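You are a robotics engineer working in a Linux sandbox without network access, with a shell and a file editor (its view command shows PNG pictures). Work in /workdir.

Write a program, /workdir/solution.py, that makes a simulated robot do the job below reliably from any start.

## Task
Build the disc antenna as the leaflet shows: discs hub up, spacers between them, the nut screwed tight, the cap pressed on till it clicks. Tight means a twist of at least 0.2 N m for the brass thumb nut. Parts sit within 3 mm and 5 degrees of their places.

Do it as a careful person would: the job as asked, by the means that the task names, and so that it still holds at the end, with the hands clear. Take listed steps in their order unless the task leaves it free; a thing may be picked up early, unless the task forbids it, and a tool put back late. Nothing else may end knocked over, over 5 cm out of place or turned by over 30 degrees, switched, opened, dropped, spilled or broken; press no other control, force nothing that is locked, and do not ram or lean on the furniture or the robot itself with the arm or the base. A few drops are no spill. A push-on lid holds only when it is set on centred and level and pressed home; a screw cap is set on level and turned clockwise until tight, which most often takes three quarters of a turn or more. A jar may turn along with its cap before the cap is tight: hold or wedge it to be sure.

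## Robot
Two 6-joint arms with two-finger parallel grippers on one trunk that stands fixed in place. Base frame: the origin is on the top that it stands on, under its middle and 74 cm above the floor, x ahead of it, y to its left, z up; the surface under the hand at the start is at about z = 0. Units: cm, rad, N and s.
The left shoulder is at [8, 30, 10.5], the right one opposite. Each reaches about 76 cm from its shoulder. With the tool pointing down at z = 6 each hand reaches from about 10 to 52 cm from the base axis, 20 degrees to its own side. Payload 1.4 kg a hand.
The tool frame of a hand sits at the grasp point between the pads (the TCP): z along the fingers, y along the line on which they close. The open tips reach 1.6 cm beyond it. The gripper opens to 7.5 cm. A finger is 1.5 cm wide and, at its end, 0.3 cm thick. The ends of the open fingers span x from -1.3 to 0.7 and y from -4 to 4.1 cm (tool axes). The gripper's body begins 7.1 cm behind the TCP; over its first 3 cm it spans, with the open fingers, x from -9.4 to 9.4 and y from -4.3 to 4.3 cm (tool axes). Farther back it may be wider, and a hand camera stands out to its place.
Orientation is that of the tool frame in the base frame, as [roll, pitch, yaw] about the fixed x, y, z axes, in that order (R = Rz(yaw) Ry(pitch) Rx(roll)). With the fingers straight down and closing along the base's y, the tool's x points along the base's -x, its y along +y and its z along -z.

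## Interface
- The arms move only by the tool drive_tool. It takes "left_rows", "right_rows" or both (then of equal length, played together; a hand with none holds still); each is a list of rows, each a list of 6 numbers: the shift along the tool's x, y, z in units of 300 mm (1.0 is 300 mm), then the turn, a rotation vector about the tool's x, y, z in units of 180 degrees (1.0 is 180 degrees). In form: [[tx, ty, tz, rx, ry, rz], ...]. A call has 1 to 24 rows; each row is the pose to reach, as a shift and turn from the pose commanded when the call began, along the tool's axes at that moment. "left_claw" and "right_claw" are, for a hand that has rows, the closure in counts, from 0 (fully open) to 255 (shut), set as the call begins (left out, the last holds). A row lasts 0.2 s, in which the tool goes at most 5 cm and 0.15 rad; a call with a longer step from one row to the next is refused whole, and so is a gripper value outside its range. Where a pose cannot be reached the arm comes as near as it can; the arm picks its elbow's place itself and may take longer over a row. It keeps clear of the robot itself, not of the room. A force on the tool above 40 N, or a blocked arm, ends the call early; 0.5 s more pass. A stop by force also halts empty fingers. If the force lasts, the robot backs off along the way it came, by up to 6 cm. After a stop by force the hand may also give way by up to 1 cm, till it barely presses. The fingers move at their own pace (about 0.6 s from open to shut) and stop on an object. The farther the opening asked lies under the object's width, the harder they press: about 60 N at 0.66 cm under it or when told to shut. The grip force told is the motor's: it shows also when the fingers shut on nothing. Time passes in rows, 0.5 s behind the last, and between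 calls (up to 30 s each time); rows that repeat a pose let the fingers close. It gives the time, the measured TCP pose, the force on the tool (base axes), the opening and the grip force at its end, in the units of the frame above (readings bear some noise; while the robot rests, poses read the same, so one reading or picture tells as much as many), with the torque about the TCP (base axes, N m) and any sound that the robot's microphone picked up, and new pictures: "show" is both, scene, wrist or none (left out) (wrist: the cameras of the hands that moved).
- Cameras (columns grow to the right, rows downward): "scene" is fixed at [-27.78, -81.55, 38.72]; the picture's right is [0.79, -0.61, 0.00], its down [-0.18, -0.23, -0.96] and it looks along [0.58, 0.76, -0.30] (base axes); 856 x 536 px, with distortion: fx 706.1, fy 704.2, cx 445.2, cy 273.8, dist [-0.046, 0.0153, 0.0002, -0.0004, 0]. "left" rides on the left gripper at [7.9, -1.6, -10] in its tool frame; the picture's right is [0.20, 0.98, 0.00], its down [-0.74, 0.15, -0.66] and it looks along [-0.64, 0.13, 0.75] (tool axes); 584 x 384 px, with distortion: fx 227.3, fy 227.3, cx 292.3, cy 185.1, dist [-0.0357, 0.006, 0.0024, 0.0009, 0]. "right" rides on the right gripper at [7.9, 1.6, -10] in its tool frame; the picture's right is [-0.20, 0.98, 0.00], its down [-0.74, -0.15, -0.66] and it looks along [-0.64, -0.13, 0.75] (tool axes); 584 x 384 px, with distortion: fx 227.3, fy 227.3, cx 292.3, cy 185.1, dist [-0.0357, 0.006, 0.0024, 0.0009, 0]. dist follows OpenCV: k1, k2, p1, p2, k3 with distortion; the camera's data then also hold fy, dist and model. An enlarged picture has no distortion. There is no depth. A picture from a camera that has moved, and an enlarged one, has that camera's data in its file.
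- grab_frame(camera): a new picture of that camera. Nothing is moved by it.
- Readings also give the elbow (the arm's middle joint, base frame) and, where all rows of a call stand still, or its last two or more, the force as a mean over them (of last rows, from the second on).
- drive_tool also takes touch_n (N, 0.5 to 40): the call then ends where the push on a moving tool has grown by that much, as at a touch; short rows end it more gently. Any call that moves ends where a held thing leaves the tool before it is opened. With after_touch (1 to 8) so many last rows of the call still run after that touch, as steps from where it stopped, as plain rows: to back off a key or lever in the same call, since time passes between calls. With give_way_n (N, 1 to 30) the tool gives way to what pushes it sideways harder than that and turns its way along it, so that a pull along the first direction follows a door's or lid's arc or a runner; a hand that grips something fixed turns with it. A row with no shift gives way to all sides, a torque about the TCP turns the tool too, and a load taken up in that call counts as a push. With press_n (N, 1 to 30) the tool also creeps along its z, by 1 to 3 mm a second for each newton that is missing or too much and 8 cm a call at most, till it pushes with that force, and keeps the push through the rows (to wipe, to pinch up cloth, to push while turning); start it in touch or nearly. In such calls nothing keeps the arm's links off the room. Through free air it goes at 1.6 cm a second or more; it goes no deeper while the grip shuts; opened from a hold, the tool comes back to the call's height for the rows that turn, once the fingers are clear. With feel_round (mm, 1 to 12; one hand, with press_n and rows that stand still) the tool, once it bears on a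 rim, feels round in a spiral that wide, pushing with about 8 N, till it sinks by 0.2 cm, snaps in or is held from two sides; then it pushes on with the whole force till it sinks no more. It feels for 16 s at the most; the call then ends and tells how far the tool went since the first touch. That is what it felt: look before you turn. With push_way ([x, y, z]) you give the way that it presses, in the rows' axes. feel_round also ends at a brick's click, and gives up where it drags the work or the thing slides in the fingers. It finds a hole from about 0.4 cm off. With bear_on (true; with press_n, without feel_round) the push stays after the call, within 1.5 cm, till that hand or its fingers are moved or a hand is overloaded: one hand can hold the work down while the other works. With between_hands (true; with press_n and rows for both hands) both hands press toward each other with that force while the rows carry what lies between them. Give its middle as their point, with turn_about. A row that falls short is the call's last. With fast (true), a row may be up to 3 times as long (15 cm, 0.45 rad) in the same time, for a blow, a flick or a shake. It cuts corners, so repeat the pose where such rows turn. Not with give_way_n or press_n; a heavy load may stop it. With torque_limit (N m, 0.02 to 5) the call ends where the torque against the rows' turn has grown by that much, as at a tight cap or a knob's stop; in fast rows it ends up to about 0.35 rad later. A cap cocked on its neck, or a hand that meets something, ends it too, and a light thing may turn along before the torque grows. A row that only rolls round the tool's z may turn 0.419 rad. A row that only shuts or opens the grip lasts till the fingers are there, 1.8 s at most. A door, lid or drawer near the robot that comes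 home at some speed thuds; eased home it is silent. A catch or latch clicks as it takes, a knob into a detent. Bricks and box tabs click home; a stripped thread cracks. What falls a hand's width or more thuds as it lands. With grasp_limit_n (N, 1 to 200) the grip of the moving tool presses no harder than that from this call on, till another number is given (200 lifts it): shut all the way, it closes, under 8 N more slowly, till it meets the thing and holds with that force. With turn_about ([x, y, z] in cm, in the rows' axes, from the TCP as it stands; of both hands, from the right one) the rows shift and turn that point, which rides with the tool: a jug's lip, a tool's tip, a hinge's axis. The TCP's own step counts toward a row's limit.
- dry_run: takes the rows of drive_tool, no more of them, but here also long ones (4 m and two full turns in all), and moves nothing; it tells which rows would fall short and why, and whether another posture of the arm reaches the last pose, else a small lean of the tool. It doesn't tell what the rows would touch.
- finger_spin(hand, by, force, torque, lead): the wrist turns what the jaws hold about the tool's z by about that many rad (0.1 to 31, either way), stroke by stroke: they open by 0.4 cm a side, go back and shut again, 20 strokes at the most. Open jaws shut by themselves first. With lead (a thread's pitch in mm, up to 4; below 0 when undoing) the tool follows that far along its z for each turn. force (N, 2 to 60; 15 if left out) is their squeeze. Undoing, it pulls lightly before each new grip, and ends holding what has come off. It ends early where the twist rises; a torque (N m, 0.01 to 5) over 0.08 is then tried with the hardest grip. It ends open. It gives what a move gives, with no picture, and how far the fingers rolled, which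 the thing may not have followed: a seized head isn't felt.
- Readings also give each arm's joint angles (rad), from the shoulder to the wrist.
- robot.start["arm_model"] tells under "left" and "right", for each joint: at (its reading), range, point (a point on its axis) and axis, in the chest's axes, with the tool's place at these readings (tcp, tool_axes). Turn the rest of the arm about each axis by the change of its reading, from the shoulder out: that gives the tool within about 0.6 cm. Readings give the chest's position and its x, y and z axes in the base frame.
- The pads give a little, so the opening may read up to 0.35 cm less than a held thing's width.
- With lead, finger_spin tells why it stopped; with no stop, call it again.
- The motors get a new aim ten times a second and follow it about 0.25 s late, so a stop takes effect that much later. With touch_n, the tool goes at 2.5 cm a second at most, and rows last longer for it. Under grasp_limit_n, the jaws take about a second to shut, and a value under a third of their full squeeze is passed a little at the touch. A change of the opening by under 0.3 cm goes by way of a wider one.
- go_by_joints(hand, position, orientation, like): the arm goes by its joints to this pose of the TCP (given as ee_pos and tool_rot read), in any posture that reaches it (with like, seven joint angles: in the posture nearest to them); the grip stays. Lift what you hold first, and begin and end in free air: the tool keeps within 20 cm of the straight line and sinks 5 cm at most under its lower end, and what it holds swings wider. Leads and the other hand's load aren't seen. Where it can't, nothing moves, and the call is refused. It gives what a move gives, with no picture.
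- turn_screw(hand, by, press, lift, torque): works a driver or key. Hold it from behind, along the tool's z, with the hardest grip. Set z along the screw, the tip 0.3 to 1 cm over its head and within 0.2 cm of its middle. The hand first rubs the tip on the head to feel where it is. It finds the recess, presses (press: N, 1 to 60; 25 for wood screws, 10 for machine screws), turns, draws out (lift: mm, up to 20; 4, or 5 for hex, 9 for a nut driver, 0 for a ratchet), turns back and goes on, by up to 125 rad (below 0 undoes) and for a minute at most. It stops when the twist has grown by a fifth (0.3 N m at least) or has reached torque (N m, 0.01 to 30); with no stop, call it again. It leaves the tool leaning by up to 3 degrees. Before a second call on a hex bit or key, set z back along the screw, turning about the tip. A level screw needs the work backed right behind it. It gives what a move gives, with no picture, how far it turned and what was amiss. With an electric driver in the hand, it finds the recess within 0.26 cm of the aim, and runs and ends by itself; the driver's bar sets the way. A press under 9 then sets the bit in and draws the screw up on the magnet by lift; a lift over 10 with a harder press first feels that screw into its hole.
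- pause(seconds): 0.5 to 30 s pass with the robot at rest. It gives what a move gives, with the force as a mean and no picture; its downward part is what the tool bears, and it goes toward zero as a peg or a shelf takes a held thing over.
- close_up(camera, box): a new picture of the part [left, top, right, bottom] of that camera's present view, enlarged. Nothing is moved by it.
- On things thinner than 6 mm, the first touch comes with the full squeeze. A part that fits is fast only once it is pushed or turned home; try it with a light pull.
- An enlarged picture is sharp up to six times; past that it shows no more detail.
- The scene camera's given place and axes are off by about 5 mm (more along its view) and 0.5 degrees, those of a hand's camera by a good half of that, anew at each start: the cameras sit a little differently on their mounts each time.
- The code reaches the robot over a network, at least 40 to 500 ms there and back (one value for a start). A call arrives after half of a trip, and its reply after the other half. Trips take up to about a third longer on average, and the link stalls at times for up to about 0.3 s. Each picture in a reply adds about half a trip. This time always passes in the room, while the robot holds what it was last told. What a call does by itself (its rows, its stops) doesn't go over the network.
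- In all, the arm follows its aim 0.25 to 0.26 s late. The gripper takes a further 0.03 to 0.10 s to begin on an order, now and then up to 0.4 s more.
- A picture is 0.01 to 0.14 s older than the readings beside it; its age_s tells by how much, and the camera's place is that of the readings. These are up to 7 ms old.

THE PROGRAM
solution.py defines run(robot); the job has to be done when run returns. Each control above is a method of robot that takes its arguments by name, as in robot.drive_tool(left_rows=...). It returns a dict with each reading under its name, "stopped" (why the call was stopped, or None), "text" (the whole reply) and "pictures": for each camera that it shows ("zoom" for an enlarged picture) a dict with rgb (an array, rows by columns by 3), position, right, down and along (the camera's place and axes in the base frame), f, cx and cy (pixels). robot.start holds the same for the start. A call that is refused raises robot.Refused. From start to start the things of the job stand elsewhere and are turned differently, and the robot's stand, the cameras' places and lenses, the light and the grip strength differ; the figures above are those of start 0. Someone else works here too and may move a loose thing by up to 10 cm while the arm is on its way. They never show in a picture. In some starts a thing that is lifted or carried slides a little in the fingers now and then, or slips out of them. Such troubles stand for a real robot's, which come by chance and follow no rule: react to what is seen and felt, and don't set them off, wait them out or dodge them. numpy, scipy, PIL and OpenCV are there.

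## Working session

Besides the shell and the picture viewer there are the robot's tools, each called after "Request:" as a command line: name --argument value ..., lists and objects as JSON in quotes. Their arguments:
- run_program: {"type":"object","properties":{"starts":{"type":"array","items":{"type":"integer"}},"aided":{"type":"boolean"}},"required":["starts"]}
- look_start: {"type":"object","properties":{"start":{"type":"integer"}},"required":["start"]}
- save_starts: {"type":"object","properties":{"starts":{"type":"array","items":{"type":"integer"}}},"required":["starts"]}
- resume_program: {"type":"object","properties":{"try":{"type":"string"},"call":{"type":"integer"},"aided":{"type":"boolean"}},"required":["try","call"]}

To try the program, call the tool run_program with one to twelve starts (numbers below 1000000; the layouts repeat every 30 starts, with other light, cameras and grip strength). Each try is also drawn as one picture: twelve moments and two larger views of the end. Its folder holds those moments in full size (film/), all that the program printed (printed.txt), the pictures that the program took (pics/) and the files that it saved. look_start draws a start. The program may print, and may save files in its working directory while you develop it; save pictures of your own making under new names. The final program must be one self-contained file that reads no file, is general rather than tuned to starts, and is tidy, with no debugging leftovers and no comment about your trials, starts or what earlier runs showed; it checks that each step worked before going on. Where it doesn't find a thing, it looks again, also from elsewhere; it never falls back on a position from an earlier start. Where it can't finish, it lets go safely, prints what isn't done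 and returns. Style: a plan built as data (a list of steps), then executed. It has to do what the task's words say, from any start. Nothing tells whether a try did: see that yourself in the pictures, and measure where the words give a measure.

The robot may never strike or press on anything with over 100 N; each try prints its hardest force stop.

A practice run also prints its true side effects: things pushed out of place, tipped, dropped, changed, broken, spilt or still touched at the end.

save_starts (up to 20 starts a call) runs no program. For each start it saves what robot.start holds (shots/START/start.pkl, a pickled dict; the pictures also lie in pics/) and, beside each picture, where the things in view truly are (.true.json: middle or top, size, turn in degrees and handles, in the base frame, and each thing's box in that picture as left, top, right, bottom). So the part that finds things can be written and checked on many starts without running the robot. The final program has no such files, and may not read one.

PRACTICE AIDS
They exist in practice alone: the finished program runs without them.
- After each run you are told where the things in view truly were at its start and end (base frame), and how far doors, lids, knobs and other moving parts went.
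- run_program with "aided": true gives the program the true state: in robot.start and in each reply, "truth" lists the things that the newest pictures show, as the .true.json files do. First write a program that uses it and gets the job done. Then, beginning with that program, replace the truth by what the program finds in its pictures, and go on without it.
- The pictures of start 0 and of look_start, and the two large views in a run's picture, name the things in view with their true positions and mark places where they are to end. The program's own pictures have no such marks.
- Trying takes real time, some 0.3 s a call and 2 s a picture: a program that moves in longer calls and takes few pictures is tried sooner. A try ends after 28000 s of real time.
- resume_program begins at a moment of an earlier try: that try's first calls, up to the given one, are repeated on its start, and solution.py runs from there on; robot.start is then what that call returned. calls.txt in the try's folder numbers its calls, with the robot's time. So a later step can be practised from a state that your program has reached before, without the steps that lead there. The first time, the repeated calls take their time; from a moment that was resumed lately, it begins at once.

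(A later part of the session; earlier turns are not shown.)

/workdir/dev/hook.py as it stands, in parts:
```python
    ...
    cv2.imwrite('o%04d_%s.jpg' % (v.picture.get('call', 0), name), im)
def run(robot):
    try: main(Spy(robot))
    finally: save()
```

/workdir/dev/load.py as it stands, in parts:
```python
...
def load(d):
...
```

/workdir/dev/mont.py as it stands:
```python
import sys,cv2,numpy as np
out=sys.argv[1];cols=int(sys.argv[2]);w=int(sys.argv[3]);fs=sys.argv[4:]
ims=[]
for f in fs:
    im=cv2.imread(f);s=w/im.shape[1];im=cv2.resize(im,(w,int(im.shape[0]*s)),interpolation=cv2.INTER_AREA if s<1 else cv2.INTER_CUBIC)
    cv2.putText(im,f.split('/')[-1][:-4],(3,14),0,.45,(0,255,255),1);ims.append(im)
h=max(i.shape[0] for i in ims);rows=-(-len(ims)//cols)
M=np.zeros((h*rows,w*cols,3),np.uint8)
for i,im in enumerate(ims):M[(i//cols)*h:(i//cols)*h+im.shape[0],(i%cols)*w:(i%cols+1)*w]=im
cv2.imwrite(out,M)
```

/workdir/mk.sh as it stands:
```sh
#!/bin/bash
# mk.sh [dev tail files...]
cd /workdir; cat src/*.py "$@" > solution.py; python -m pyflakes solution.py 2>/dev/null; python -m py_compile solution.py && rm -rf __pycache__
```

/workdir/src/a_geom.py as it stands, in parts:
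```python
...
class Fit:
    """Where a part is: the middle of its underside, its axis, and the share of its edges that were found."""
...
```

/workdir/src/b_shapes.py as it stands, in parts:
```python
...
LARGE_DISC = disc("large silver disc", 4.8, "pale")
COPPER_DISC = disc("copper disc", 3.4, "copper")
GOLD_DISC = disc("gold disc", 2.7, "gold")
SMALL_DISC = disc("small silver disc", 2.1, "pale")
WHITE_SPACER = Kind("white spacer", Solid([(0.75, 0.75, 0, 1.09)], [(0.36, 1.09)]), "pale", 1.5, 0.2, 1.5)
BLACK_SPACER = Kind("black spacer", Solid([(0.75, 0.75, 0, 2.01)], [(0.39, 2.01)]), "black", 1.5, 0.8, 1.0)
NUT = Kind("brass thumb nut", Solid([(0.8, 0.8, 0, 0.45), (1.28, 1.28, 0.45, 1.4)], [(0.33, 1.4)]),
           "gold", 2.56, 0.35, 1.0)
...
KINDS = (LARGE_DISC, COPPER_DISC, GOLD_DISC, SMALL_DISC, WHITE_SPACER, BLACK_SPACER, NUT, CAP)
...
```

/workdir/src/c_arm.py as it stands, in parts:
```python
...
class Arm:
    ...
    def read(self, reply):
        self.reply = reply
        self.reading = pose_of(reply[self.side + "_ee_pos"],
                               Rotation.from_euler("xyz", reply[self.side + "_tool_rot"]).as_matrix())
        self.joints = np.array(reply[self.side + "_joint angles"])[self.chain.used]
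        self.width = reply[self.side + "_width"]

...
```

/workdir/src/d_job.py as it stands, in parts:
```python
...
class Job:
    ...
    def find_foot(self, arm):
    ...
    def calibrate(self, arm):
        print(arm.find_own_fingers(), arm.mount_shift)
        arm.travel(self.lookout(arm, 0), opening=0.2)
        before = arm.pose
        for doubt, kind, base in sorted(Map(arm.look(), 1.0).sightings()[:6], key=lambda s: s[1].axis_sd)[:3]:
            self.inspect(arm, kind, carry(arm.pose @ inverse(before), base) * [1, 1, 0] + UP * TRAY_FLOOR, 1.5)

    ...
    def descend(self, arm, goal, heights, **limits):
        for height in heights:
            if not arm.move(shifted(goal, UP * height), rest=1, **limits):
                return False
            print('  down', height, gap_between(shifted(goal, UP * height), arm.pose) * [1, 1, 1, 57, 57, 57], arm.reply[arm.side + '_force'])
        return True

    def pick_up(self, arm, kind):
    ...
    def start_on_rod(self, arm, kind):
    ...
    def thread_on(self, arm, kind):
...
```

```bash
cd /workdir && head -105 runs/016_start9/printed.txt | cut -c1-190
```

```text
True [-0.22 -0.05  0.48]
inspect small silver disc score 0.84 [ 0.09 -0.06 -0.07] [-1.53  0.98  0.  ]
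   -> [24.25 23.24  0.41] [-0.07  0.03  0.  ] [ 0.   -0.12 -0.26 -0.38  1.32 -0.32 -0.04 -0.08  0.    0.05 -0.09] 0.03951294323899643
inspect small silver disc score 0.84 [0.09 0.09 0.02] [ 0.33 -0.21  0.  ]
   -> [26.49 29.27  0.4 ] [ 0.09 -0.06  0.  ] [ 0.   -0.11 -0.24 -0.33  1.17 -0.28 -0.04 -0.07  0.    0.04 -0.08] 0.03718189176354518
inspect gold disc score 0.89 [ 0.14  0.17 -0.03] [ 0.31 -0.35  0.  ]
   -> [23.44 35.42  0.38] [ 0.12 -0.12  0.  ] [ 0.   -0.1  -0.24 -0.23  1.1  -0.26 -0.03 -0.07  0.    0.04 -0.08] 0.04887982660170114
True [-0.36 -0.01  0.08]
inspect small silver disc score 0.86 [-0.46 -0.13  0.52] [ 3.36 -1.2   0.  ]
   -> [ 38.43 -20.54   0.42] [ 0.17 -0.17  0.  ] [ 0.    0.03 -0.14  1.03  2.86 -0.69  0.01 -0.04 -0.01 -0.1  -0.  ] 0.17382018194951962
inspect black spacer score 0.85 [-0.11  0.15 -0.07] [ 0.38  0.44 -0.  ]
   -> [ 23.58 -33.56   0.38] [ 0.03  0.04 -0.  ] [ 0.    0.02 -0.17  1.06  2.97 -0.72  0.01 -0.05 -0.01 -0.1  -0.01] 0.18693089361718643
inspect black spacer score 0.89 [ 0.23  0.13 -0.09] [ 0.12  0.14 -0.  ]
   -> [ 30.78 -26.99   0.36] [ 0.01  0.01 -0.  ] [ 0.    0.01 -0.19  1.08  2.99 -0.72  0.   -0.06 -0.01 -0.11 -0.01] 0.1969916142570728
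foot 2 0.8833912014961243 [29.19  5.69  1.2 ]
===== large silver disc
sighting 1 0.26523283 [35.18 35.63  0.4 ]
inspect large silver disc score 0.88 [ 0.05  0.01 -0.01] [ 0.02 -0.1   0.  ]
   -> [35.21 35.63  0.4 ] [ 0.01 -0.04  0.  ] [ 0.   -0.12 -0.23 -0.2   1.09 -0.24 -0.02 -0.07  0.    0.04 -0.09] 0.04988950688770234
azimuth 0.0 2.0 lean 32.0
inspect large silver disc score 0.89 [0.26 0.18 0.24] [-0.33 -0.37  0.  ]
   -> [35.26 35.88  0.49] [-0.03 -0.01  0.  ] [ 0.   -0.22 -0.31 -0.22  1.1  -1.03  0.15  0.26  0.11 -0.02 -0.16] 0.0720289834141389
  down 2.59 [-0.13  0.11  0.07  0.39  0.24 -0.14] [0.0, -1.0, 2.8]
  down 1.5899999999999999 [ 0.07 -0.02  0.07  0.09 -0.02  0.16] [-0.7, 1.8, 3.1]
inspect large silver disc score 0.74 [ 0.05 -0.08  0.08] [-0.09  0.14  0.  ]
   -> [35.31 35.81  0.46] [-0.04  0.1   0.  ] [ 0.   -0.23 -0.35 -0.23  1.11 -1.1   0.18  0.31  0.08 -0.03 -0.17] 0.05826304098987766
  down 0.9 [ 0.   -0.07 -0.04 -0.05 -0.12  0.21] [-0.5, -0.1, 2.1]
  down 0.4 [ 0.04  0.09 -0.03 -0.09 -0.19  0.47] [-0.6, -1.4, 2.8]
  down 0 [ 0.03 -0.01  0.04 -0.14 -0.2   0.21] [-1.0, 0.7, 3.5]
held score 0.79 [0.7  0.04 1.88] [ 0.03  0.02 -0.02] [ 0.12  0.3  -0.08] 2.79
held score 0.79 [0.68 0.01 1.85] [-0.03 -0.03 -0.02] [ 0.02 -0.07 -0.01] 1.46
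gripped 1.46 54.2 [ 0.05 -0.03  0.01 -0.04 -0.18  0.21]
held score 0.84 [0.68 0.01 1.85] [ 0.01 -0.   -0.  ] [-0.01  0.03  0.  ] 1.46
held score 0.84 [0.68 0.01 1.86] [-0.    0.    0.01] [-0.    0.02  0.  ] 1.46
rod score 0.86 [29.17  6.23 20.9 ] [-0.01  0.55  0.2 ] [-0.37  0.52  0.  ]
   -> [29.03  6.24 20.77] [-0.05  0.23  0.  ] [ 0.   -0.07 -0.31 -0.21  0.98 -1.6   0.31  0.34  0.02  0.06 -0.52] 0.025887049306821383
  down 1.8 [ 0.01  0.04 -0.06  0.23 -0.18  0.04] [-1.5, 1.9, -3.2]
  down 1.3 [-0.11  0.28 -0.23  0.94  0.55  0.17] [1.9, -1.9, 2.0]
  down 0.9 [-0.05  0.23 -0.01  0.28  0.    0.22] [1.0, -2.2, 2.0]
  down 0.55 [ 0.01  0.06  0.02  0.2  -0.07  0.1 ] [2.0, -3.0, 2.8]
  down 0.25 [-0.02  0.   -0.    0.11  0.11 -0.14] [4.3, -3.8, 4.6]
held score 0.82 [0.68 0.01 1.86] [ 0. -0. -0.] [ 0.02  0.01 -0.01] 1.46
offset [-0.03  0.    0.25  0.1   0.13 -0.14]
  down -0.1 [ 0.02 -0.07 -0.02 -0.01  0.23 -0.11] [3.7, -3.3, 4.1]
  down -0.5 [ 0.02 -0.09  0.01 -0.01  0.23 -0.12] [3.6, -3.6, 3.7]
  down -1.0 [-0.01 -0.05 -0.02 -0.15  0.22 -0.18] [2.8, -4.1, 3.9]
  down -1.9166666666666665 [-0.07 -0.09  0.05 -0.    0.23 -0.23] [3.8, -3.5, 4.3]
  down -2.833333333333333 [-0.04 -0.04  0.03  0.01  0.38 -0.06] [3.6, -3.5, 4.5]
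  down -3.75 [-0.13 -0.08  0.16 -0.12  0.11 -0.23] [4.3, -4.2, 3.4]
  down -4.666666666666666 [-0.03 -0.07 -0.03 -0.12  0.12 -0.12] [3.5, -4.1, 3.3]
  down -5.583333333333333 [-0.03 -0.06  0.06 -0.12  0.11 -0.05] [3.2, -3.5, 3.1]
  down -6.5 [-0.02 -0.04  0.01 -0.12  0.12 -0.06] [3.1, -4.4, 2.9]
held score 0.80 [0.68 0.01 1.86] [ 0. -0. -0.] [ 0.01 -0.02 -0.01] 1.46
rod score 0.57 [29.36  6.01 20.52] [ 0.33 -0.23 -0.25] [ 0.05  0.15 -0.  ]
   #56 None ['heard: thud']
===== white spacer
sighting 0 0.1095182 [ 25.4  -17.59   0.4 ]
inspect white spacer score 0.86 [-0.18 -0.14  0.18] [ 0.85 -0.61  0.  ]
   -> [ 25.29 -17.8    0.47] [ 0.03 -0.03  0.  ] [ 0.    0.01 -0.17  0.97  3.13 -0.75  0.   -0.05 -0.01 -0.11 -0.01] 0.17566940381310184
azimuth -20.0 1.825467074800567 lean 32.0
inspect white spacer score 0.83 [-0.43  0.37  0.29] [ 1.47 -0.57  0.  ]
   -> [ 24.57 -17.63   0.48] [ 0.03  0.03 -0.  ] [ 0.   -0.12 -0.13  1.07  2.84 -1.54  0.09  0.29  0.09 -0.24 -0.23] 0.18211079988826306
  down 2.59 [ 0.04 -0.06 -0.03 -0.06  0.25  0.  ] [0.6, -0.7, 2.7]
  down 1.59 [ 0.15  0.06  0.04  0.1   0.15 -0.14] [-0.1, -0.4, 3.3]
inspect white spacer score 0.80 [-0.   -0.07  0.13] [ 0.83 -0.25  0.  ]
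   -> [ 24.5  -17.76   0.47] [ 0.03  0.01 -0.  ] [ 0.   -0.14 -0.13  1.12  2.74 -1.85  0.12  0.36  0.13 -0.28 -0.3 ] 0.17455469472444288
  down 0.9 [ 0.   -0.02 -0.1  -0.   -0.19 -0.07] [3.9, 1.7, 1.7]
  down 0.4 [ 0.03  0.    0.04  0.08 -0.36 -0.16] [0.6, -1.1, 2.8]
  down 0 [ 0.05 -0.03  0.   -0.33  0.02 -0.25] [-0.7, -0.6, 4.1]
held score 0.77 [0.61 0.03 1.73] [ 0.01 -0.02 -0.06] [-0.57 -0.33  0.36] 2.71
held score 0.79 [ 0.64 -0.03  1.74] [ 0.03 -0.07  0.02] [ 0.95  0.28 -0.59] 1.32
gripped 1.32 54.0 [ 0.11  0.01  0.01 -0.01 -0.1  -0.35]
held score 0.76 [ 0.71 -0.01  1.64] [ 0.07  0.02 -0.11] [-0.48  1.45  0.3 ] 1.32
held score 0.75 [ 0.69 -0.02  1.67] [-0.02 -0.01  0.04] [ 0.06  0.1  -0.04] 1.31
rod score 0.91 [28.69  5.14 20.9 ] [-0.35 -1.1   0.2 ] [ 0.85  1.22 -0.  ]
   -> [28.84  5.04 20.72] [ 0.    0.28 -0.  ] [ 0.   -0.02 -0.15  1.06  2.59 -4.04  0.29  0.35  0.1  -0.28 -0.44] 0.16540965038069422
  down 1.8 [ 0.26  0.02  0.02 -0.75 -0.39  0.41] [4.7, 6.8, 5.7]
  down 1.3 [-0.13 -0.38 -0.26 -1.26  0.4  -0.  ] [4.8, 6.5, 5.8]
rod score 0.92 [28.71  5.19 20.76] [-0.13  0.15  0.04] [ 0.15  0.48 -0.  ]
   -> [28.69  5.15 20.74] [ 0.11  0.2  -0.  ] [ 0.    0.   -0.14  1.08  2.6  -4.3   0.33  0.35  0.11 -0.27 -0.52] 0.1662154689259321
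  down 0.9 [-0.1  -0.07 -0.16 -0.43  0.46  0.31] [5.4, 7.2, 5.4]
  down 0.55 [-0.03 -0.01 -0.1   0.21  0.26 -0.03] [5.4, 7.0, 5.3]
  down 0.25 [-0.07  0.04  0.02 -0.03  0.32  0.12] [2.6, 3.0, 2.5]
held score 0.75 [ 0.7  -0.02  1.66] [ 0.    0.   -0.01] [-0.03 -0.05  0.02] 1.31
rod score 0.94 [28.73  5.19 20.69] [ 0.04  0.04 -0.05] [ 0.04  0.13 -0.  ]
   -> [28.72  5.18 20.69] [ 0.05  0.06 -0.  ] [ 0.   -0.   -0.13  1.09  2.59 -4.37  0.33  0.34  0.11 -0.27 -0.52] 0.1653840992111412
offset [-0.11  0.    0.32  0.07  0.43  0.18]
  down -0.1 [-0.06  0.14  0.01  0.57 -0.03  0.17] [3.6, 3.7, 4.5]
  down -0.5 [ 0.03  0.09  0.21  0.3  -0.18 -0.03] [1.1, 1.2, 3.8]
  down -1.0 [ 0.03  0.   -0.14 -0.26  0.01 -0.16] [5.3, 6.6, 4.8]
  down -1.9166666666666665 [ 0.01 -0.01 -0.19 -0.27  0.01 -0.16] [5.5, 6.9, 5.3]
  down -2.833333333333333 [-0.01 -0.01 -0.17 -0.27  0.02 -0.16] [5.8, 6.6, 4.3]
  down -3.75 [ 0.04 -0.07  0.03 -0.12  0.03 -0.21] [3.6, 6.6, 4.1]
  down -4.666666666666666 [ 0.03 -0.05  0.05 -0.11  0.02 -0.2 ] [4.5, 5.9, 4.5]
  down -5.583333333333333 [ 0.02  0.02  0.04 -0.11  0.07 -0.07] [4.4, 7.0, 3.7]
  down -6.5 [ 0.06 -0.    0.01 -0.1   0.07 -0.06] [4.5, 6.6, 3.4]
held score 0.68 [ 0.69 -0.02  1.69] [-0.01 -0.    0.03] [ 0.08  0.28 -0.06] 1.31
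rod score 0.90 [28.81  5.19 20.74] [0.08 0.01 0.04] [-0.29 -0.34  0.  ]
   -> [28.81  5.18 20.72] [-0.06 -0.07  0.  ] [ 0.   -0.   -0.13  1.08  2.6  -4.28  0.34  0.36  0.11 -0.27 -0.53] 0.17454624847864583
   #99 None ['heard: thud']
===== copper disc
sighting 0 0.8845372 [37.31 24.94  0.4 ]
inspect copper disc score 0.88 [ 0.21  0.09 -0.1 ] [-0.39 -0.23  0.  ]
   -> [37.54 25.09  0.32] [-0.21 -0.14  0.  ] [ 0.   -0.05 -0.37 -0.23  1.06 -1.5   0.36  0.35  0.01  0.05 -0.51] 0.04032031045214288
azimuth 0.0 2.0 lean 32.0
```

View /workdir/runs/016_start9/film.png

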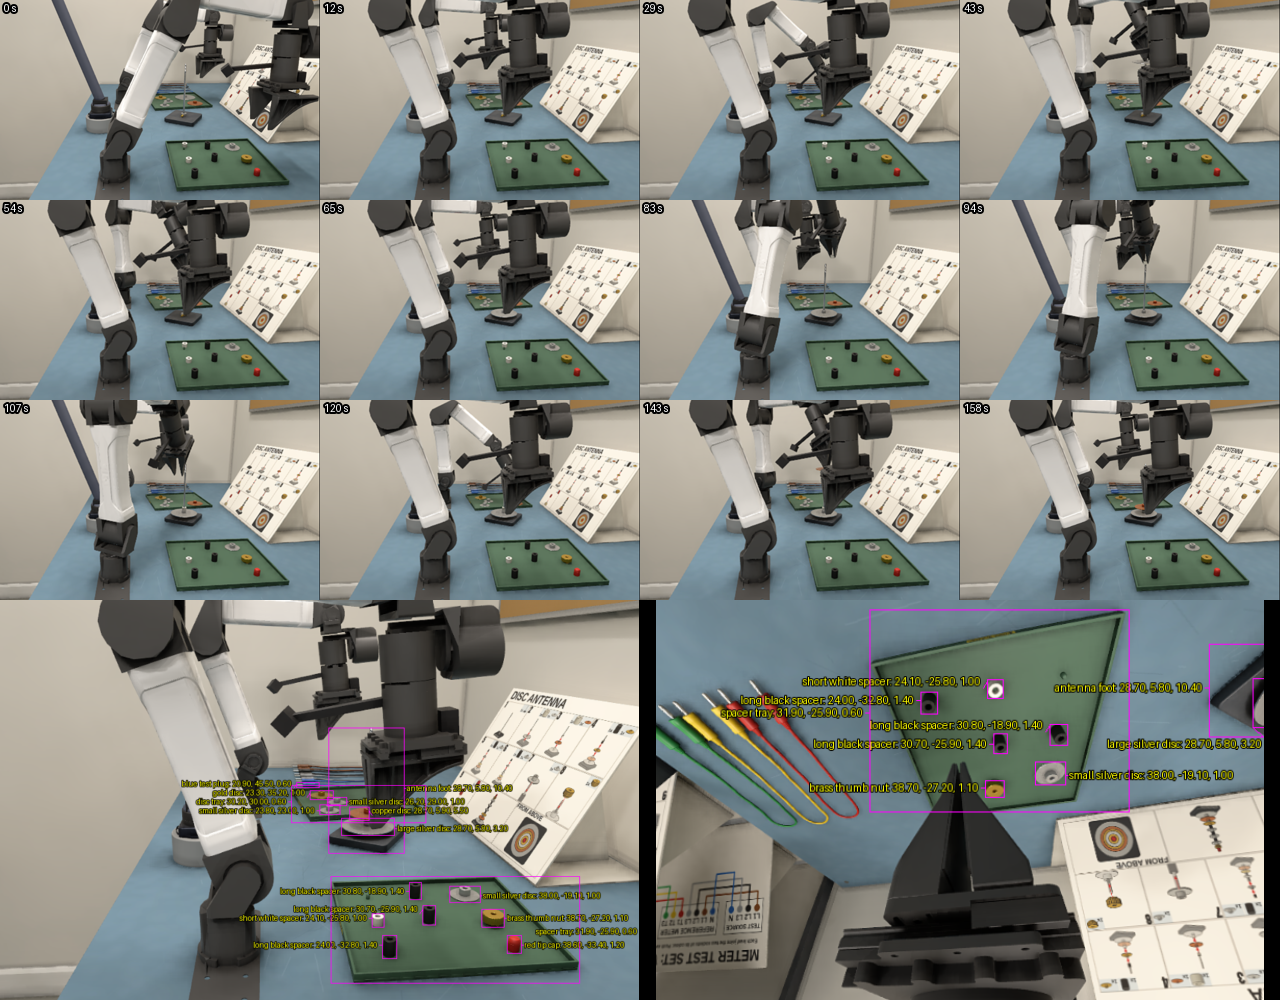

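```bash
cd /workdir
python - <<'E'
s=open('dev/hook.py').read()
s=s.replace("def run(robot):",'''def checkpoint(J, name):
    st = dict(n=J.robot.n, start={k: v for k, v in J.robot.start.items()}, job={k: v for k, v in J.__dict__.items() if isinstance(v, (np.ndarray, float, int))}, stack=[KINDS.index(k) for k in J.stack],
              arms={s: {k: (v.__dict__ if isinstance(v, Fit) else v) for k, v in a.__dict__.items() if k not in ('robot', 'chain')} for s, a in J.arms.items()})
    pickle.dump(st, open('cp_%s.pkl' % name, 'wb')); print('checkpoint', name, 'call', J.robot.n)
def restore(robot, path):
    st = pickle.load(open(path, 'rb')); robot.start = st['start']; robot.n = st['n']
    J = Job(robot); J.__dict__.update(st['job']); J.stack = [KINDS[i] for i in st['stack']]
    for s, a in J.arms.items():
        a.__dict__.update(st['arms'][s])
        if a.held: a.held = Fit(**a.held)
    return J
def run(robot):''')
open('dev/hook.py','w').write(s)
s=open('src/d_job.py').read()
s=s.replace("            print('  down'","            if height < 1 and height > -1.1 or height == heights[-1]: print('  down'")
open('src/d_job.py','w').write(s)
E
cat > dev/e8.py <<'E'
def main(robot):
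    J = Job(robot); L, R = J.arms['left'], J.arms['right']
    for a in (L, R): J.calibrate(a)
    J.find_foot(L)
    for a, k in [(L, LARGE_DISC), (R, WHITE_SPACER), (L, COPPER_DISC), (R, WHITE_SPACER), (L, GOLD_DISC), (R, BLACK_SPACER), (L, SMALL_DISC), (R, BLACK_SPACER), (L, SMALL_DISC), (R, BLACK_SPACER), (R, SMALL_DISC)]:
        print('=====', k.name)
        J.pick_up(a, k); J.thread_on(a, k)
    checkpoint(J, 'stack')
    J.pick_up(R, NUT); J.start_on_rod(R, NUT)
    checkpoint(J, 'nut')
    print('end')
E
./mk.sh dev/hook.py dev/e8.py
```

```text
(no output)
```

Request:
run_program --starts '[9,16,2]' --aided true

```text
start 9: the program crashed; ended at 152 s after 138 calls; force stops 0; side effects: da driver is still touched; da foot is still touched; picture: runs/017_start9/film.png
truly, at the start (base frame, cm): antenna foot middle [28.7, 5.8, 10.4], turned 148.0 degrees; large silver disc middle [35.0, 35.4, 1.0], turned -83.0 degrees; short white spacer middle [24.7, -17.1, 1.0], turned -180.0 degrees; copper disc middle [37.4, 25.0, 1.0], turned -83.0 degrees; short white spacer middle [24.1, -25.8, 1.0], turned -91.0 degrees; gold disc middle [23.3, 35.2, 1.0], turned -83.0 degrees; long black spacer middle [24.0, -32.8, 1.4], turned -91.0 degrees; small silver disc middle [23.8, 23.0, 1.0], turned -83.0 degrees; long black spacer middle [30.8, -18.9, 1.4], turned -91.0 degrees; small silver disc middle [26.2, 29.0, 1.0], turned -173.0 degrees; long black spacer middle [30.7, -25.9, 1.4], turned -91.0 degrees; small silver disc middle [38.0, -19.1, 1.0], turned 148.0 degrees; brass thumb nut middle [38.7, -27.2, 1.1], turned -91.0 degrees; red tip cap middle [38.6, -33.4, 1.2], turned -91.0 degrees; spacer tray middle [31.9, -25.9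, 0.6], turned -91.0 degrees; disc tray middle [30.2, 30.0, 0.6], turned -83.0 degrees
truly, at the end (base frame, cm): antenna foot middle [27.4, 6.6, 11.0], turned 148.0 degrees; large silver disc middle [28.3, 6.1, 3.9], turned -141.0 degrees; short white spacer middle [24.7, -17.1, 1.0], turned 180.0 degrees; copper disc middle [28.7, 5.6, 14.9], turned -124.0 degrees; short white spacer middle [28.1, 6.1, 5.0], turned -7.0 degrees; gold disc middle [23.3, 35.2, 1.0], turned -83.0 degrees; long black spacer middle [24.0, -32.8, 1.4], turned -91.0 degrees; small silver disc middle [23.8, 23.0, 1.0], turned -83.0 degrees; long black spacer middle [30.8, -18.9, 1.4], turned -91.0 degrees; small silver disc middle [26.2, 29.0, 1.0], turned -173.0 degrees; long black spacer middle [30.7, -25.9, 1.4], turned -91.0 degrees; small silver disc middle [38.0, -19.1, 1.0], turned 148.0 degrees; brass thumb nut middle [38.7, -27.2, 1.1], turned -91.0 degrees; red tip cap middle [38.6, -33.4, 1.2], turned -91.0 degrees; spacer tray middle [31.9, -25.9, 0.6], turned -91.0 degrees; red test plug middle [20.9, -50.0, 0.6], turned 90.0 degrees
99999999999999 [-0.03  0.06  0.05 -0.02  0.05  0.53] [0.4, -0.1, 3.0]
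inspect copper disc score 0.75 [0.05 0.1  0.02] [-0.1   0.07  0.  ]
   -> [37.77 25.48  0.42] [-0.06  0.05  0.  ] [ 0.   -0.07 -0.4  -0.2   1.11 -1.57  0.34  0.27 -0.   -0.   -0.42] 0.025561806760536897
  down 0.9 [-0.01 -0.   -0.02  0.04 -0.02  0.53] [-0.4, -1.6, 2.8]
  down 0.4 [ 0.05  0.04 -0.02  0.12 -0.2   0.14] [-1.3, -1.0, 3.4]
  down 0 [ 0.04  0.02  0.06 -0.18  0.13 -0.13] [-0.8, 0.4, 2.5]
held score 0.75 [ 0.73 -0.04  1.87] [ 0.06 -0.02 -0.05] [ 0.08  0.15 -0.05] 2.86
held score 0.74 [0.73 0.02 1.83] [-0.    0.05 -0.03] [ 0.    0.29 -0.  ] 1.41
gripped 1.41 54.0 [ 0.08 -0.05  0.01 -0.21 -0.15 -0.3 ]
held score 0.78 [0.73 0.01 1.83] [ 0. -0. -0.] [ 0.08  0.15 -0.05] 1.41
held score 0.79 [0.73 0.01 1.84] [-0.  0.  0.] [-0.02  0.03  0.01] 1.41
rod score 0.73 [29.21  6.27 20.83] [0.42 1.22 0.13] [-0.51  0.58  0.  ]
   -> [29.19  6.26 20.78] [-0.2  0.4  0. ] [ 0.    0.02 -0.39 -0.18  1.11 -1.75  0.38  0.26 -0.04 -0.01 -0.57] 0.0030929350514026267
  down 1.3 [-0.01  0.18 -0.09  0.68  0.5   0.4 ] [3.4, -3.6, 3.8]
  down 0.9 [-0.14  0.19 -0.05  0.43  0.37  0.01] [2.6, -2.8, 3.8]
  down 0.55 [-0.07  0.15  0.12  0.14  0.09  0.  ] [3.6, -3.3, 3.5]
  down 0.25 [0.06 0.07 0.11 0.1  0.05 0.23] [2.8, -3.6, 3.8]
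held score 0.78 [0.73 0.01 1.84] [-0. -0.  0.] [ 0.03  0.   -0.02] 1.41
offset [0.06 0.07 0.36 0.08 0.08 0.23]
  down -0.1 [ 0.05 -0.    0.14 -0.16 -0.16 -0.  ] [3.5, -2.6, 4.6]
  down -0.5 [ 0.12 -0.16  0.47 -0.72 -0.72 -0.01] [-1.1, 1.9, 7.1]
  down -1.0 [ 0.18 -0.24  0.85 -1.22 -1.42 -0.2 ] [-2.7, 4.8, 15.5]
  down -6.5 [-0.04 -0.28 -0.09 -0.61  0.14 -0.23] [6.7, -6.7, 2.7]
held score 0.21 [ 0.62 -0.01  1.26] [-0.11 -0.03 -0.58] [-0.75 -1.07  0.48] 1.39
Traceback (most recent call last):
  File "solution.py", line 1046, in run
    try: main(Spy(robot))
         ~~~~^^^^^^^^^^^^
  File "solution.py", line 1054, in main
    J.pick_up(a, k); J.thread_on(a, k)
                     ~~~~~~~~~~~^^^^^^
  File "solution.py", line 997, in thread_on
    self.check_held(arm, kind, 0.3)
    ~~~~~~~~~~~~~~~^^^^^^^^^^^^^^^^
  File "solution.py", line 933, in check_held
    raise Trouble(f"the {kind.name} is not in the fingers")
<run_path>.Trouble: the copper disc is not in the fingers

start 16: the program ran to its end; ended at 504 s after 510 calls; force stops 0; side effects: da nut is still touched; picture: runs/017_start16/film.png
truly, at the start (base frame, cm): antenna foot middle [42.0, 7.1, 10.4], turned 92.0 degrees; large silver disc middle [39.5, 35.3, 1.0], turned -84.0 degrees; copper disc middle [41.7, 24.9, 1.0], turned -84.0 degrees; short white spacer middle [27.8, -24.9, 1.0], turned -88.0 degrees; gold disc middle [27.7, 35.2, 1.0], turned -84.0 degrees; long black spacer middle [28.0, -31.9, 1.4], turned -88.0 degrees; small silver disc middle [27.5, 21.1, 1.0], turned 37.0 degrees; long black spacer middle [32.5, -19.4, 1.4], turned 26.0 degrees; small silver disc middle [32.5, 28.5, 1.0], turned -84.0 degrees; long black spacer middle [34.4, -24.7,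 1.4], turned -88.0 degrees; small silver disc middle [40.1, -17.6, 1.0], turned 161.0 degrees; brass thumb nut middle [42.4, -25.6, 1.1], turned -88.0 degrees; red tip cap middle [42.6, -31.8, 1.2], turned -88.0 degrees; disc tray middle [34.5, 29.9, 0.6], turned -84.0 degrees; spacer tray middle [35.6, -24.7, 0.6], turned -88.0 degrees; blue test lead middle [38.0, 47.5, 0.3]
truly, at the end (base frame, cm): antenna foot middle [42.0, 7.1, 10.4], turned 92.0 degrees; large silver disc middle [42.0, 7.2, 3.2], turned -127.0 degrees; copper disc middle [42.0, 7.1, 5.5], turned -108.0 degrees; gold disc middle [42.1, 7.1, 7.8], turned -146.0 degrees; long black spacer middle [42.1, 7.1, 9.4], turned 0.0 degrees; small silver disc middle [42.1, 7.1, 11.0], turned 6.0 degrees; long black spacer middle [42.0, 7.2, 12.6], turned 51.0 degrees; small silver disc middle [42.0, 7.1, 14.1], turned -113.0 degrees; long black spacer middle [42.1, 7.2, 15.7], turned -55.0 degrees; small silver disc middle [42.1, 7.2, 17.3], turned -173.0 degrees; brass thumb nut middle [42.4, 7.5, 22.1], turned -48.0 degrees; red tip cap middle [42.6, -31.8, 1.2], turned -88.0 degrees; disc tray middle [34.5, 29.9, 0.6], turned -84.0 degrees; blue test plug middle [25.9, 45.5, 0.6], turned 90.0 degrees; antenna leaflet middle [61.8, 0.7, 13.3], turned -92.0 degrees; blue test plug middle [25.9, 49.5, 0.6], turned 90.0 degrees
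.04 -0.01 -0.1  -0.05 -0.04 -0.1 ] [8.5, 7.9, 6.3]
  down -1.0 [ 0.04 -0.05 -0.04 -0.05 -0.03 -0.1 ] [7.9, 7.5, 5.5]
  down -3.650000000000001 [-0.01 -0.05 -0.07 -0.15  0.05 -0.1 ] [7.2, 7.5, 4.2]
held score 0.65 [ 0.78 -0.    1.8 ] [-0.01  0.   -0.01] [-0.06 -0.32  0.06] 1.43
rod score 0.43 [41.71  7.55 21.09] [0.43 0.33 0.37] [ 0.02  0.03 -0.  ]
checkpoint stack call 482
sighting 0 1.2610881 [ 41.76 -25.65   0.4 ]
inspect brass thumb nut score 0.89 [-0.77 -0.06  0.36] [ 0.01 -0.46  0.  ]
   -> [ 41.11 -25.67   0.59] [ 0.01 -0.06  0.  ] [ 0.   -0.11  0.05  2.6   0.54  1.89  0.31  0.39 -0.19 -0.3  -0.4 ] 0.18703564856397473
azimuth 0.0 2.0 lean 40.0
inspect brass thumb nut score 0.87 [0.02 0.08 0.13] [-0.16 -0.04  0.  ]
   -> [ 41.15 -25.62   0.5 ] [-0.02 -0.    0.  ] [ 0.   -0.11  0.01  2.53  0.61  1.83  0.33  0.46 -0.18 -0.23 -0.35] 0.20595372393772118
  down 1.7499999999999998 [-0.12  0.05 -0.11  0.17  0.01 -0.17] [1.2, 0.1, 2.1]
inspect brass thumb nut score 0.81 [-0.03 -0.05  0.12] [-0.28 -0.24  0.  ]
   -> [ 41.12 -25.69   0.5 ] [-0.03 -0.02  0.  ] [ 0.   -0.11 -0.05  2.54  0.65  1.79  0.35  0.48 -0.14 -0.17 -0.32] 0.19706618447158336
  down 0.9 [ 0.06 -0.01 -0.02  0.22 -0.31 -0.23] [-1.4, 0.3, 3.4]
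  down 0.4 [ 0.09  0.01  0.02  0.18 -0.03 -0.23] [-0.6, 1.3, 3.9]
  down 0 [ 0.05  0.06 -0.01  0.11 -0.1  -0.13] [-1.1, 0.0, 3.8]
held score 0.68 [ 0.92 -0.1   1.73] [ 0.18 -0.05 -0.13] [ 0.35  0.65 -0.3 ] 3.77
held score 0.74 [0.92 0.02 1.75] [-0.01  0.12  0.02] [-0.09  0.04  0.08] 2.47
gripped 2.47 60.3 [ 0.09  0.09  0.01  0.09 -0.22 -0.05]
held score 0.70 [ 0.87 -0.01  1.81] [-0.04 -0.03  0.06] [ 0.09  0.11 -0.08] 2.47
held score 0.72 [0.88 0.01 1.81] [ 0.    0.01 -0.  ] [-0.11  0.07  0.1 ] 2.47
rod score 0.82 [41.36  7.21 21.23] [ 0.13 -0.05  0.53] [ 0.07  0.08 -0.  ]
   -> [41.44  7.28 21.15] [-0.11  0.19  0.  ] [ 0.   -0.13 -0.07  2.54  0.64  1.73  0.38  0.47 -0.14 -0.17 -0.28] 0.1918937736278038
  down 1.3 [-0.2  -0.1  -0.39 -0.67  0.66 -0.13] [6.9, 8.4, 6.6]
rod score 0.60 [41.56  7.24 21.67] [ 0.12 -0.05  0.52] [ 0.05  0.33 -0.  ]
  down 0.9 [ 0.01 -0.1  -0.2  -0.4   0.55 -0.11] [7.1, 8.4, 7.2]
  down 0.55 [-0.06  0.03 -0.08 -0.05  0.01  0.02] [8.1, 9.0, 5.7]
  down 0.25 [ 0.08  0.02  0.04  0.05 -0.13  0.09] [8.1, 9.0, 6.9]
held score 0.69 [ 0.86 -0.02  1.84] [-0.02 -0.02  0.03] [ 0.02 -0.05 -0.01] 2.46
rod score 0.55 [41.56  7.32 22.12] [0.12 0.03 0.97] [-0.18  0.14  0.  ]
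offset [ 0.11  0.03  0.28  0.07 -0.18  0.09]
checkpoint nut call 510
end

start 2: the program crashed; ended at 30 s after 36 calls; force stops 0; side effects: da reflector is still touched; picture: runs/017_start2/film.png
truly, at the start (base frame, cm): antenna foot middle [21.3, -12.8, 10.4], turned 173.0 degrees; large silver disc middle [30.8, 23.8, 1.0], turned -85.0 degrees; short white spacer middle [17.8, -32.5, 1.0], turned -90.0 degrees; copper disc middle [32.8, 13.4, 1.0], turned -85.0 degrees; short white spacer middle [17.8, -39.5, 1.0], turned -90.0 degrees; gold disc middle [19.0, 24.0, 1.0], turned -85.0 degrees; long black spacer middle [17.8, -46.5, 1.4], turned -90.0 degrees; small silver disc middle [19.1, 11.8, 1.0], turned -85.0 degrees; long black spacer middle [24.4, -32.5, 1.4], turned -90.0 degrees; small silver disc middle [23.6, 17.2, 1.0], turned -85.0 degrees; long black spacer middle [24.4, -39.5, 1.4], turned -90.0 degrees; small silver disc middle [34.2, -34.4, 1.0], turned -157.0 degrees; brass thumb nut middle [33.7, -40.1, 1.1], turned 156.0 degrees; red tip cap middle [32.4, -46.9, 1.2], turned -90.0 degrees; blue test lead middle [28.0, 37.5, 0.3]; spacer tray middle [25.6, -39.5, 0.6], turned -90.0 degrees
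truly, at the end (base frame, cm): antenna foot middle [21.3, -12.8, 10.4], turned 173.0 degrees; large silver disc middle [29.0, -9.7, 22.9], turned -128.0 degrees; short white spacer middle [17.8, -32.5, 1.0], turned -90.0 degrees; copper disc middle [32.8, 13.4, 1.0], turned -85.0 degrees; short white spacer middle [17.8, -39.5, 1.0], turned -90.0 degrees; gold disc middle [19.0, 24.0, 1.0], turned -85.0 degrees; long black spacer middle [17.8, -46.5, 1.4], turned -90.0 degrees; small silver disc middle [19.1, 11.8, 1.0], turned -85.0 degrees; long black spacer middle [24.4, -32.5, 1.4], turned -90.0 degrees; small silver disc middle [23.6, 17.2, 1.0], turned -85.0 degrees; long black spacer middle [24.4, -39.5, 1.4], turned -90.0 degrees; small silver disc middle [34.2, -34.4, 1.0], turned -157.0 degrees; brass thumb nut middle [33.7, -40.1, 1.1], turned 156.0 degrees; red tip cap middle [32.4, -46.9, 1.2], turned -90.0 degrees; spacer tray middle [25.6, -39.5, 0.6], turned -90.0 degrees; antenna leaflet middle [54.5, -2.5, 13.3], turned -88.0 degrees
.13 -0.02 -0.09 -0.01  0.02 -0.06] 0.211254121097892
inspect brass thumb nut score 0.90 [-0.55  0.33  0.63] [-0.36 -1.03  0.  ]
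   -> [ 32.85 -40.16   0.58] [-0.01 -0.02  0.  ] [ 0.    0.05 -0.16  1.54 -0.84  0.24  0.02 -0.05 -0.02  0.03  0.01] 0.24504365435593284
foot 2 0.8400797843933105 [ 23.19 -12.31   1.2 ]
===== large silver disc
sighting 0 0.59280103 [31.45 24.3   0.4 ]
inspect large silver disc score 0.85 [0.01 0.07 0.02] [ 0.24  0.02 -0.  ]
   -> [31.46 24.32  0.41] [ 0.12  0.01 -0.  ] [ 0.   -0.21 -0.45 -0.57 -0.98  0.08 -0.07 -0.14  0.01 -0.03 -0.15] 0.07849683696996666
azimuth 0.0 2.0 lean 32.0
inspect large silver disc score 0.84 [-0.05 -0.96  0.39] [-1.32 -0.05  0.  ]
   -> [31.15 23.61  0.56] [-0.05  0.02  0.  ] [ 0.   -0.34 -0.53 -0.64 -1.38 -2.64  0.2   0.37  0.14  0.05 -0.33] 0.10220395982614613
  down 1.5899999999999999 [-0.02  0.01 -0.04  0.11  0.1  -0.1 ] [0.3, -0.8, 2.9]
inspect large silver disc score 0.67 [0.11 0.06 0.16] [-0.2   0.08  0.  ]
   -> [31.23 23.68  0.51] [-0.06  0.07  0.  ] [ 0.   -0.36 -0.58 -0.67 -1.46 -2.9   0.28  0.47  0.14  0.08 -0.37] 0.08216670193153153
  down 0.9 [ 0.05  0.09 -0.08  0.1   0.02  0.09] [2.7, -1.0, 2.1]
  down 0.4 [ 0.05 -0.09  0.06  0.02 -0.14  0.06] [0.7, 0.9, 2.3]
  down 0 [-0.03  0.    0.05  0.02 -0.14  0.11] [-0.2, -0.2, 3.2]
held score 0.73 [ 0.64 -0.    1.96] [ 0.02 -0.    0.01] [ 0.1   0.23 -0.06] 2.82
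held score 0.70 [0.66 0.02 1.93] [ 0.01  0.02 -0.02] [ 0.02  0.15 -0.01] 1.37
gripped 1.37 57.7 [ 0.01  0.04  0.01 -0.1  -0.24  0.28]
held score 0.82 [0.67 0.01 1.92] [ 0.01 -0.01 -0.01] [-0.01  0.09  0.  ] 1.37
held score 0.82 [0.66 0.01 1.93] [-0.01 -0.    0.01] [-0.04  0.14  0.03] 1.36
rod score 0.21 [ 22.16 -10.84  22.18] [-1.02  1.47  1.48] [ 0.13 -1.31  0.  ]
Traceback (most recent call last):
  File "solution.py", line 1046, in run
    try: main(Spy(robot))
         ~~~~^^^^^^^^^^^^
  File "solution.py", line 1054, in main
    J.pick_up(a, k); J.thread_on(a, k)
                     ~~~~~~~~~~~^^^^^^
  File "solution.py", line 992, in thread_on
    rod, azimuth = self.start_on_rod(arm, kind)
                   ~~~~~~~~~~~~~~~~~^^^^^^^^^^^
  File "solution.py", line 979, in start_on_rod
    raise Trouble("the rod is not in sight")
<run_path>.Trouble: the rod is not in sight
```

```bash
cd /workdir && ls runs/017_start9/*rod.jpg runs/017_start2/*rod.jpg | tr '\n' ' '; ls runs/017_start16/*rod.jpg | tail -5 | tr '\n' ' '; python dev/mont.py /tmp/m.jpg 3 620 $(ls runs/017_start9/*rod.jpg | tail -1) $(ls runs/017_start2/*rod.jpg) $(ls runs/017_start16/*rod.jpg | tail -4); grep -E "^rod|=====" runs/017_start16/printed.txt | cut -c1-100
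```

```text
runs/017_start2/o0036_rod.jpg runs/017_start9/o0038_rod.jpg runs/017_start9/o0055_rod.jpg runs/017_start9/o0079_rod.jpg runs/017_start9/o0082_rod.jpg runs/017_start9/o0087_rod.jpg runs/017_start9/o0098_rod.jpg runs/017_start9/o0122_rod.jpg runs/017_start16/o0465_rod.jpg runs/017_start16/o0478_rod.jpg runs/017_start16/o0502_rod.jpg runs/017_start16/o0505_rod.jpg runs/017_start16/o0510_rod.jpg ===== large silver disc
rod score 0.91 [42.17  7.34 20.73] [0.98 0.65 0.03] [-0.37  0.33  0.  ]
rod score 0.53 [42.25  7.24 20.57] [ 0.15 -0.13 -0.14] [ 0.28 -0.06  0.  ]
===== white spacer
rod score 0.95 [41.29  7.17 20.8 ] [-0.81 -0.21  0.1 ] [-0.16 -0.19  0.  ]
rod score 0.86 [41.51  7.13 20.79] [ 0.19 -0.1   0.09] [-0.17 -0.14  0.  ]
rod score 0.81 [41.49  7.12 20.71] [-0.03 -0.05 -0.03] [-0.03 -0.    0.  ]
rod score 0.69 [41.37  7.13 20.63] [-0.12  0.01 -0.08] [-0.08 -0.06  0.  ]
===== copper disc
rod score 0.93 [42.19  7.37 20.73] [0.87 0.14 0.03] [-0.19  0.15  0.  ]
rod score 0.53 [42.23  7.22 20.58] [ 0.06 -0.15 -0.13] [ 0.32 -0.1   0.  ]
===== white spacer
rod score 0.95 [41.36  7.23 20.7 ] [-0.8  -0.14 -0.  ] [ 0.  0. -0.]
rod score 0.88 [41.42  7.25 20.79] [0.06 0.02 0.09] [-0.1  -0.08  0.  ]
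rod score 0.82 [41.4   7.25 20.74] [-0.03 -0.02 -0.03] [-0.11 -0.04  0.  ]
rod score 0.64 [41.3   7.22 19.95] [-0.11 -0.04 -0.78] [-0.78 -0.62  0.  ]
===== gold disc
rod score 0.89 [41.95  7.34 20.72] [0.59 0.11 0.02] [-0.18  0.13  0.  ]
rod score 0.83 [41.97  7.29 20.82] [ 0.04 -0.06  0.1 ] [-0.11  0.1   0.  ]
rod score 0.53 [42.    7.14 20.54] [ 0.03 -0.11 -0.23] [ 0.34 -0.11  0.  ]
===== black spacer
rod score 0.93 [41.38  7.27 20.73] [-0.56 -0.07  0.03] [ 0.12  0.14 -0.  ]
rod score 0.90 [41.31  7.34 20.78] [-0.08  0.05  0.06] [-0.06 -0.01  0.  ]
rod score 0.87 [41.32  7.3  20.74] [ 0.01 -0.05 -0.03] [-0.09 -0.02  0.  ]
rod score 0.57 [41.24  7.14 20.68] [-0.08 -0.17 -0.05] [ 0.17  0.16 -0.  ]
===== small silver disc
rod score 0.93 [41.89  7.2  20.67] [ 0.5  -0.08 -0.03] [-0.11  0.08  0.  ]
rod score 0.91 [41.93  7.24 20.78] [0.05 0.03 0.1 ] [-0.25  0.12  0.  ]
rod score 0.49 [42.02  7.15 20.6 ] [ 0.1  -0.08 -0.16] [ 0.39 -0.14  0.  ]
===== black spacer
rod score 0.94 [41.35  7.32 20.69] [-0.53  0.11 -0.01] [ 0.08  0.09 -0.  ]
rod score 0.91 [41.44  7.31 20.74] [ 0.1  -0.02  0.05] [-0.01  0.    0.  ]
rod score 0.86 [41.45  7.23 20.73] [ 0.   -0.08 -0.01] [-0.05 -0.01  0.  ]
rod score 0.56 [41.29  7.17 20.74] [-0.15 -0.06  0.02] [ 0.23  0.2  -0.  ]
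===== small silver disc
rod score 0.92 [41.83  7.21 20.7 ] [ 0.48 -0.12 -0.  ] [-0.2   0.15  0.  ]
rod score 0.88 [41.89  7.24 20.77] [0.06 0.03 0.07] [-0.17  0.12  0.  ]
rod score 0.54 [42.    7.19 20.48] [ 0.12 -0.04 -0.27] [ 0.34 -0.11  0.  ]
===== black spacer
rod score 0.93 [41.33  7.3  20.66] [-0.5   0.09 -0.04] [ 0.05  0.06 -0.  ]
rod score 0.89 [41.41  7.31 20.78] [0.09 0.   0.12] [ 0.01 -0.01  0.  ]
rod score 0.87 [41.32  7.36 20.71] [-0.09  0.04 -0.07] [-0.05  0.01  0.  ]
rod score 0.51 [41.3   7.39 20.44] [-0.02  0.03 -0.27] [-0.69 -0.56  0.  ]
===== small silver disc
rod score 0.97 [41.22  7.26 20.73] [-0.1  -0.04  0.03] [-0. -0.  0.]
rod score 0.84 [41.28  7.22 20.72] [ 0.05 -0.05 -0.01] [-0.11 -0.07  0.  ]
rod score 0.43 [41.71  7.55 21.09] [0.43 0.33 0.37] [ 0.02  0.03 -0.  ]
rod score 0.82 [41.36  7.21 21.23] [ 0.13 -0.05  0.53] [ 0.07  0.08 -0.  ]
rod score 0.60 [41.56  7.24 21.67] [ 0.12 -0.05  0.52] [ 0.05  0.33 -0.  ]
rod score 0.55 [41.56  7.32 22.12] [0.12 0.03 0.97] [-0.18  0.14  0.  ]
```

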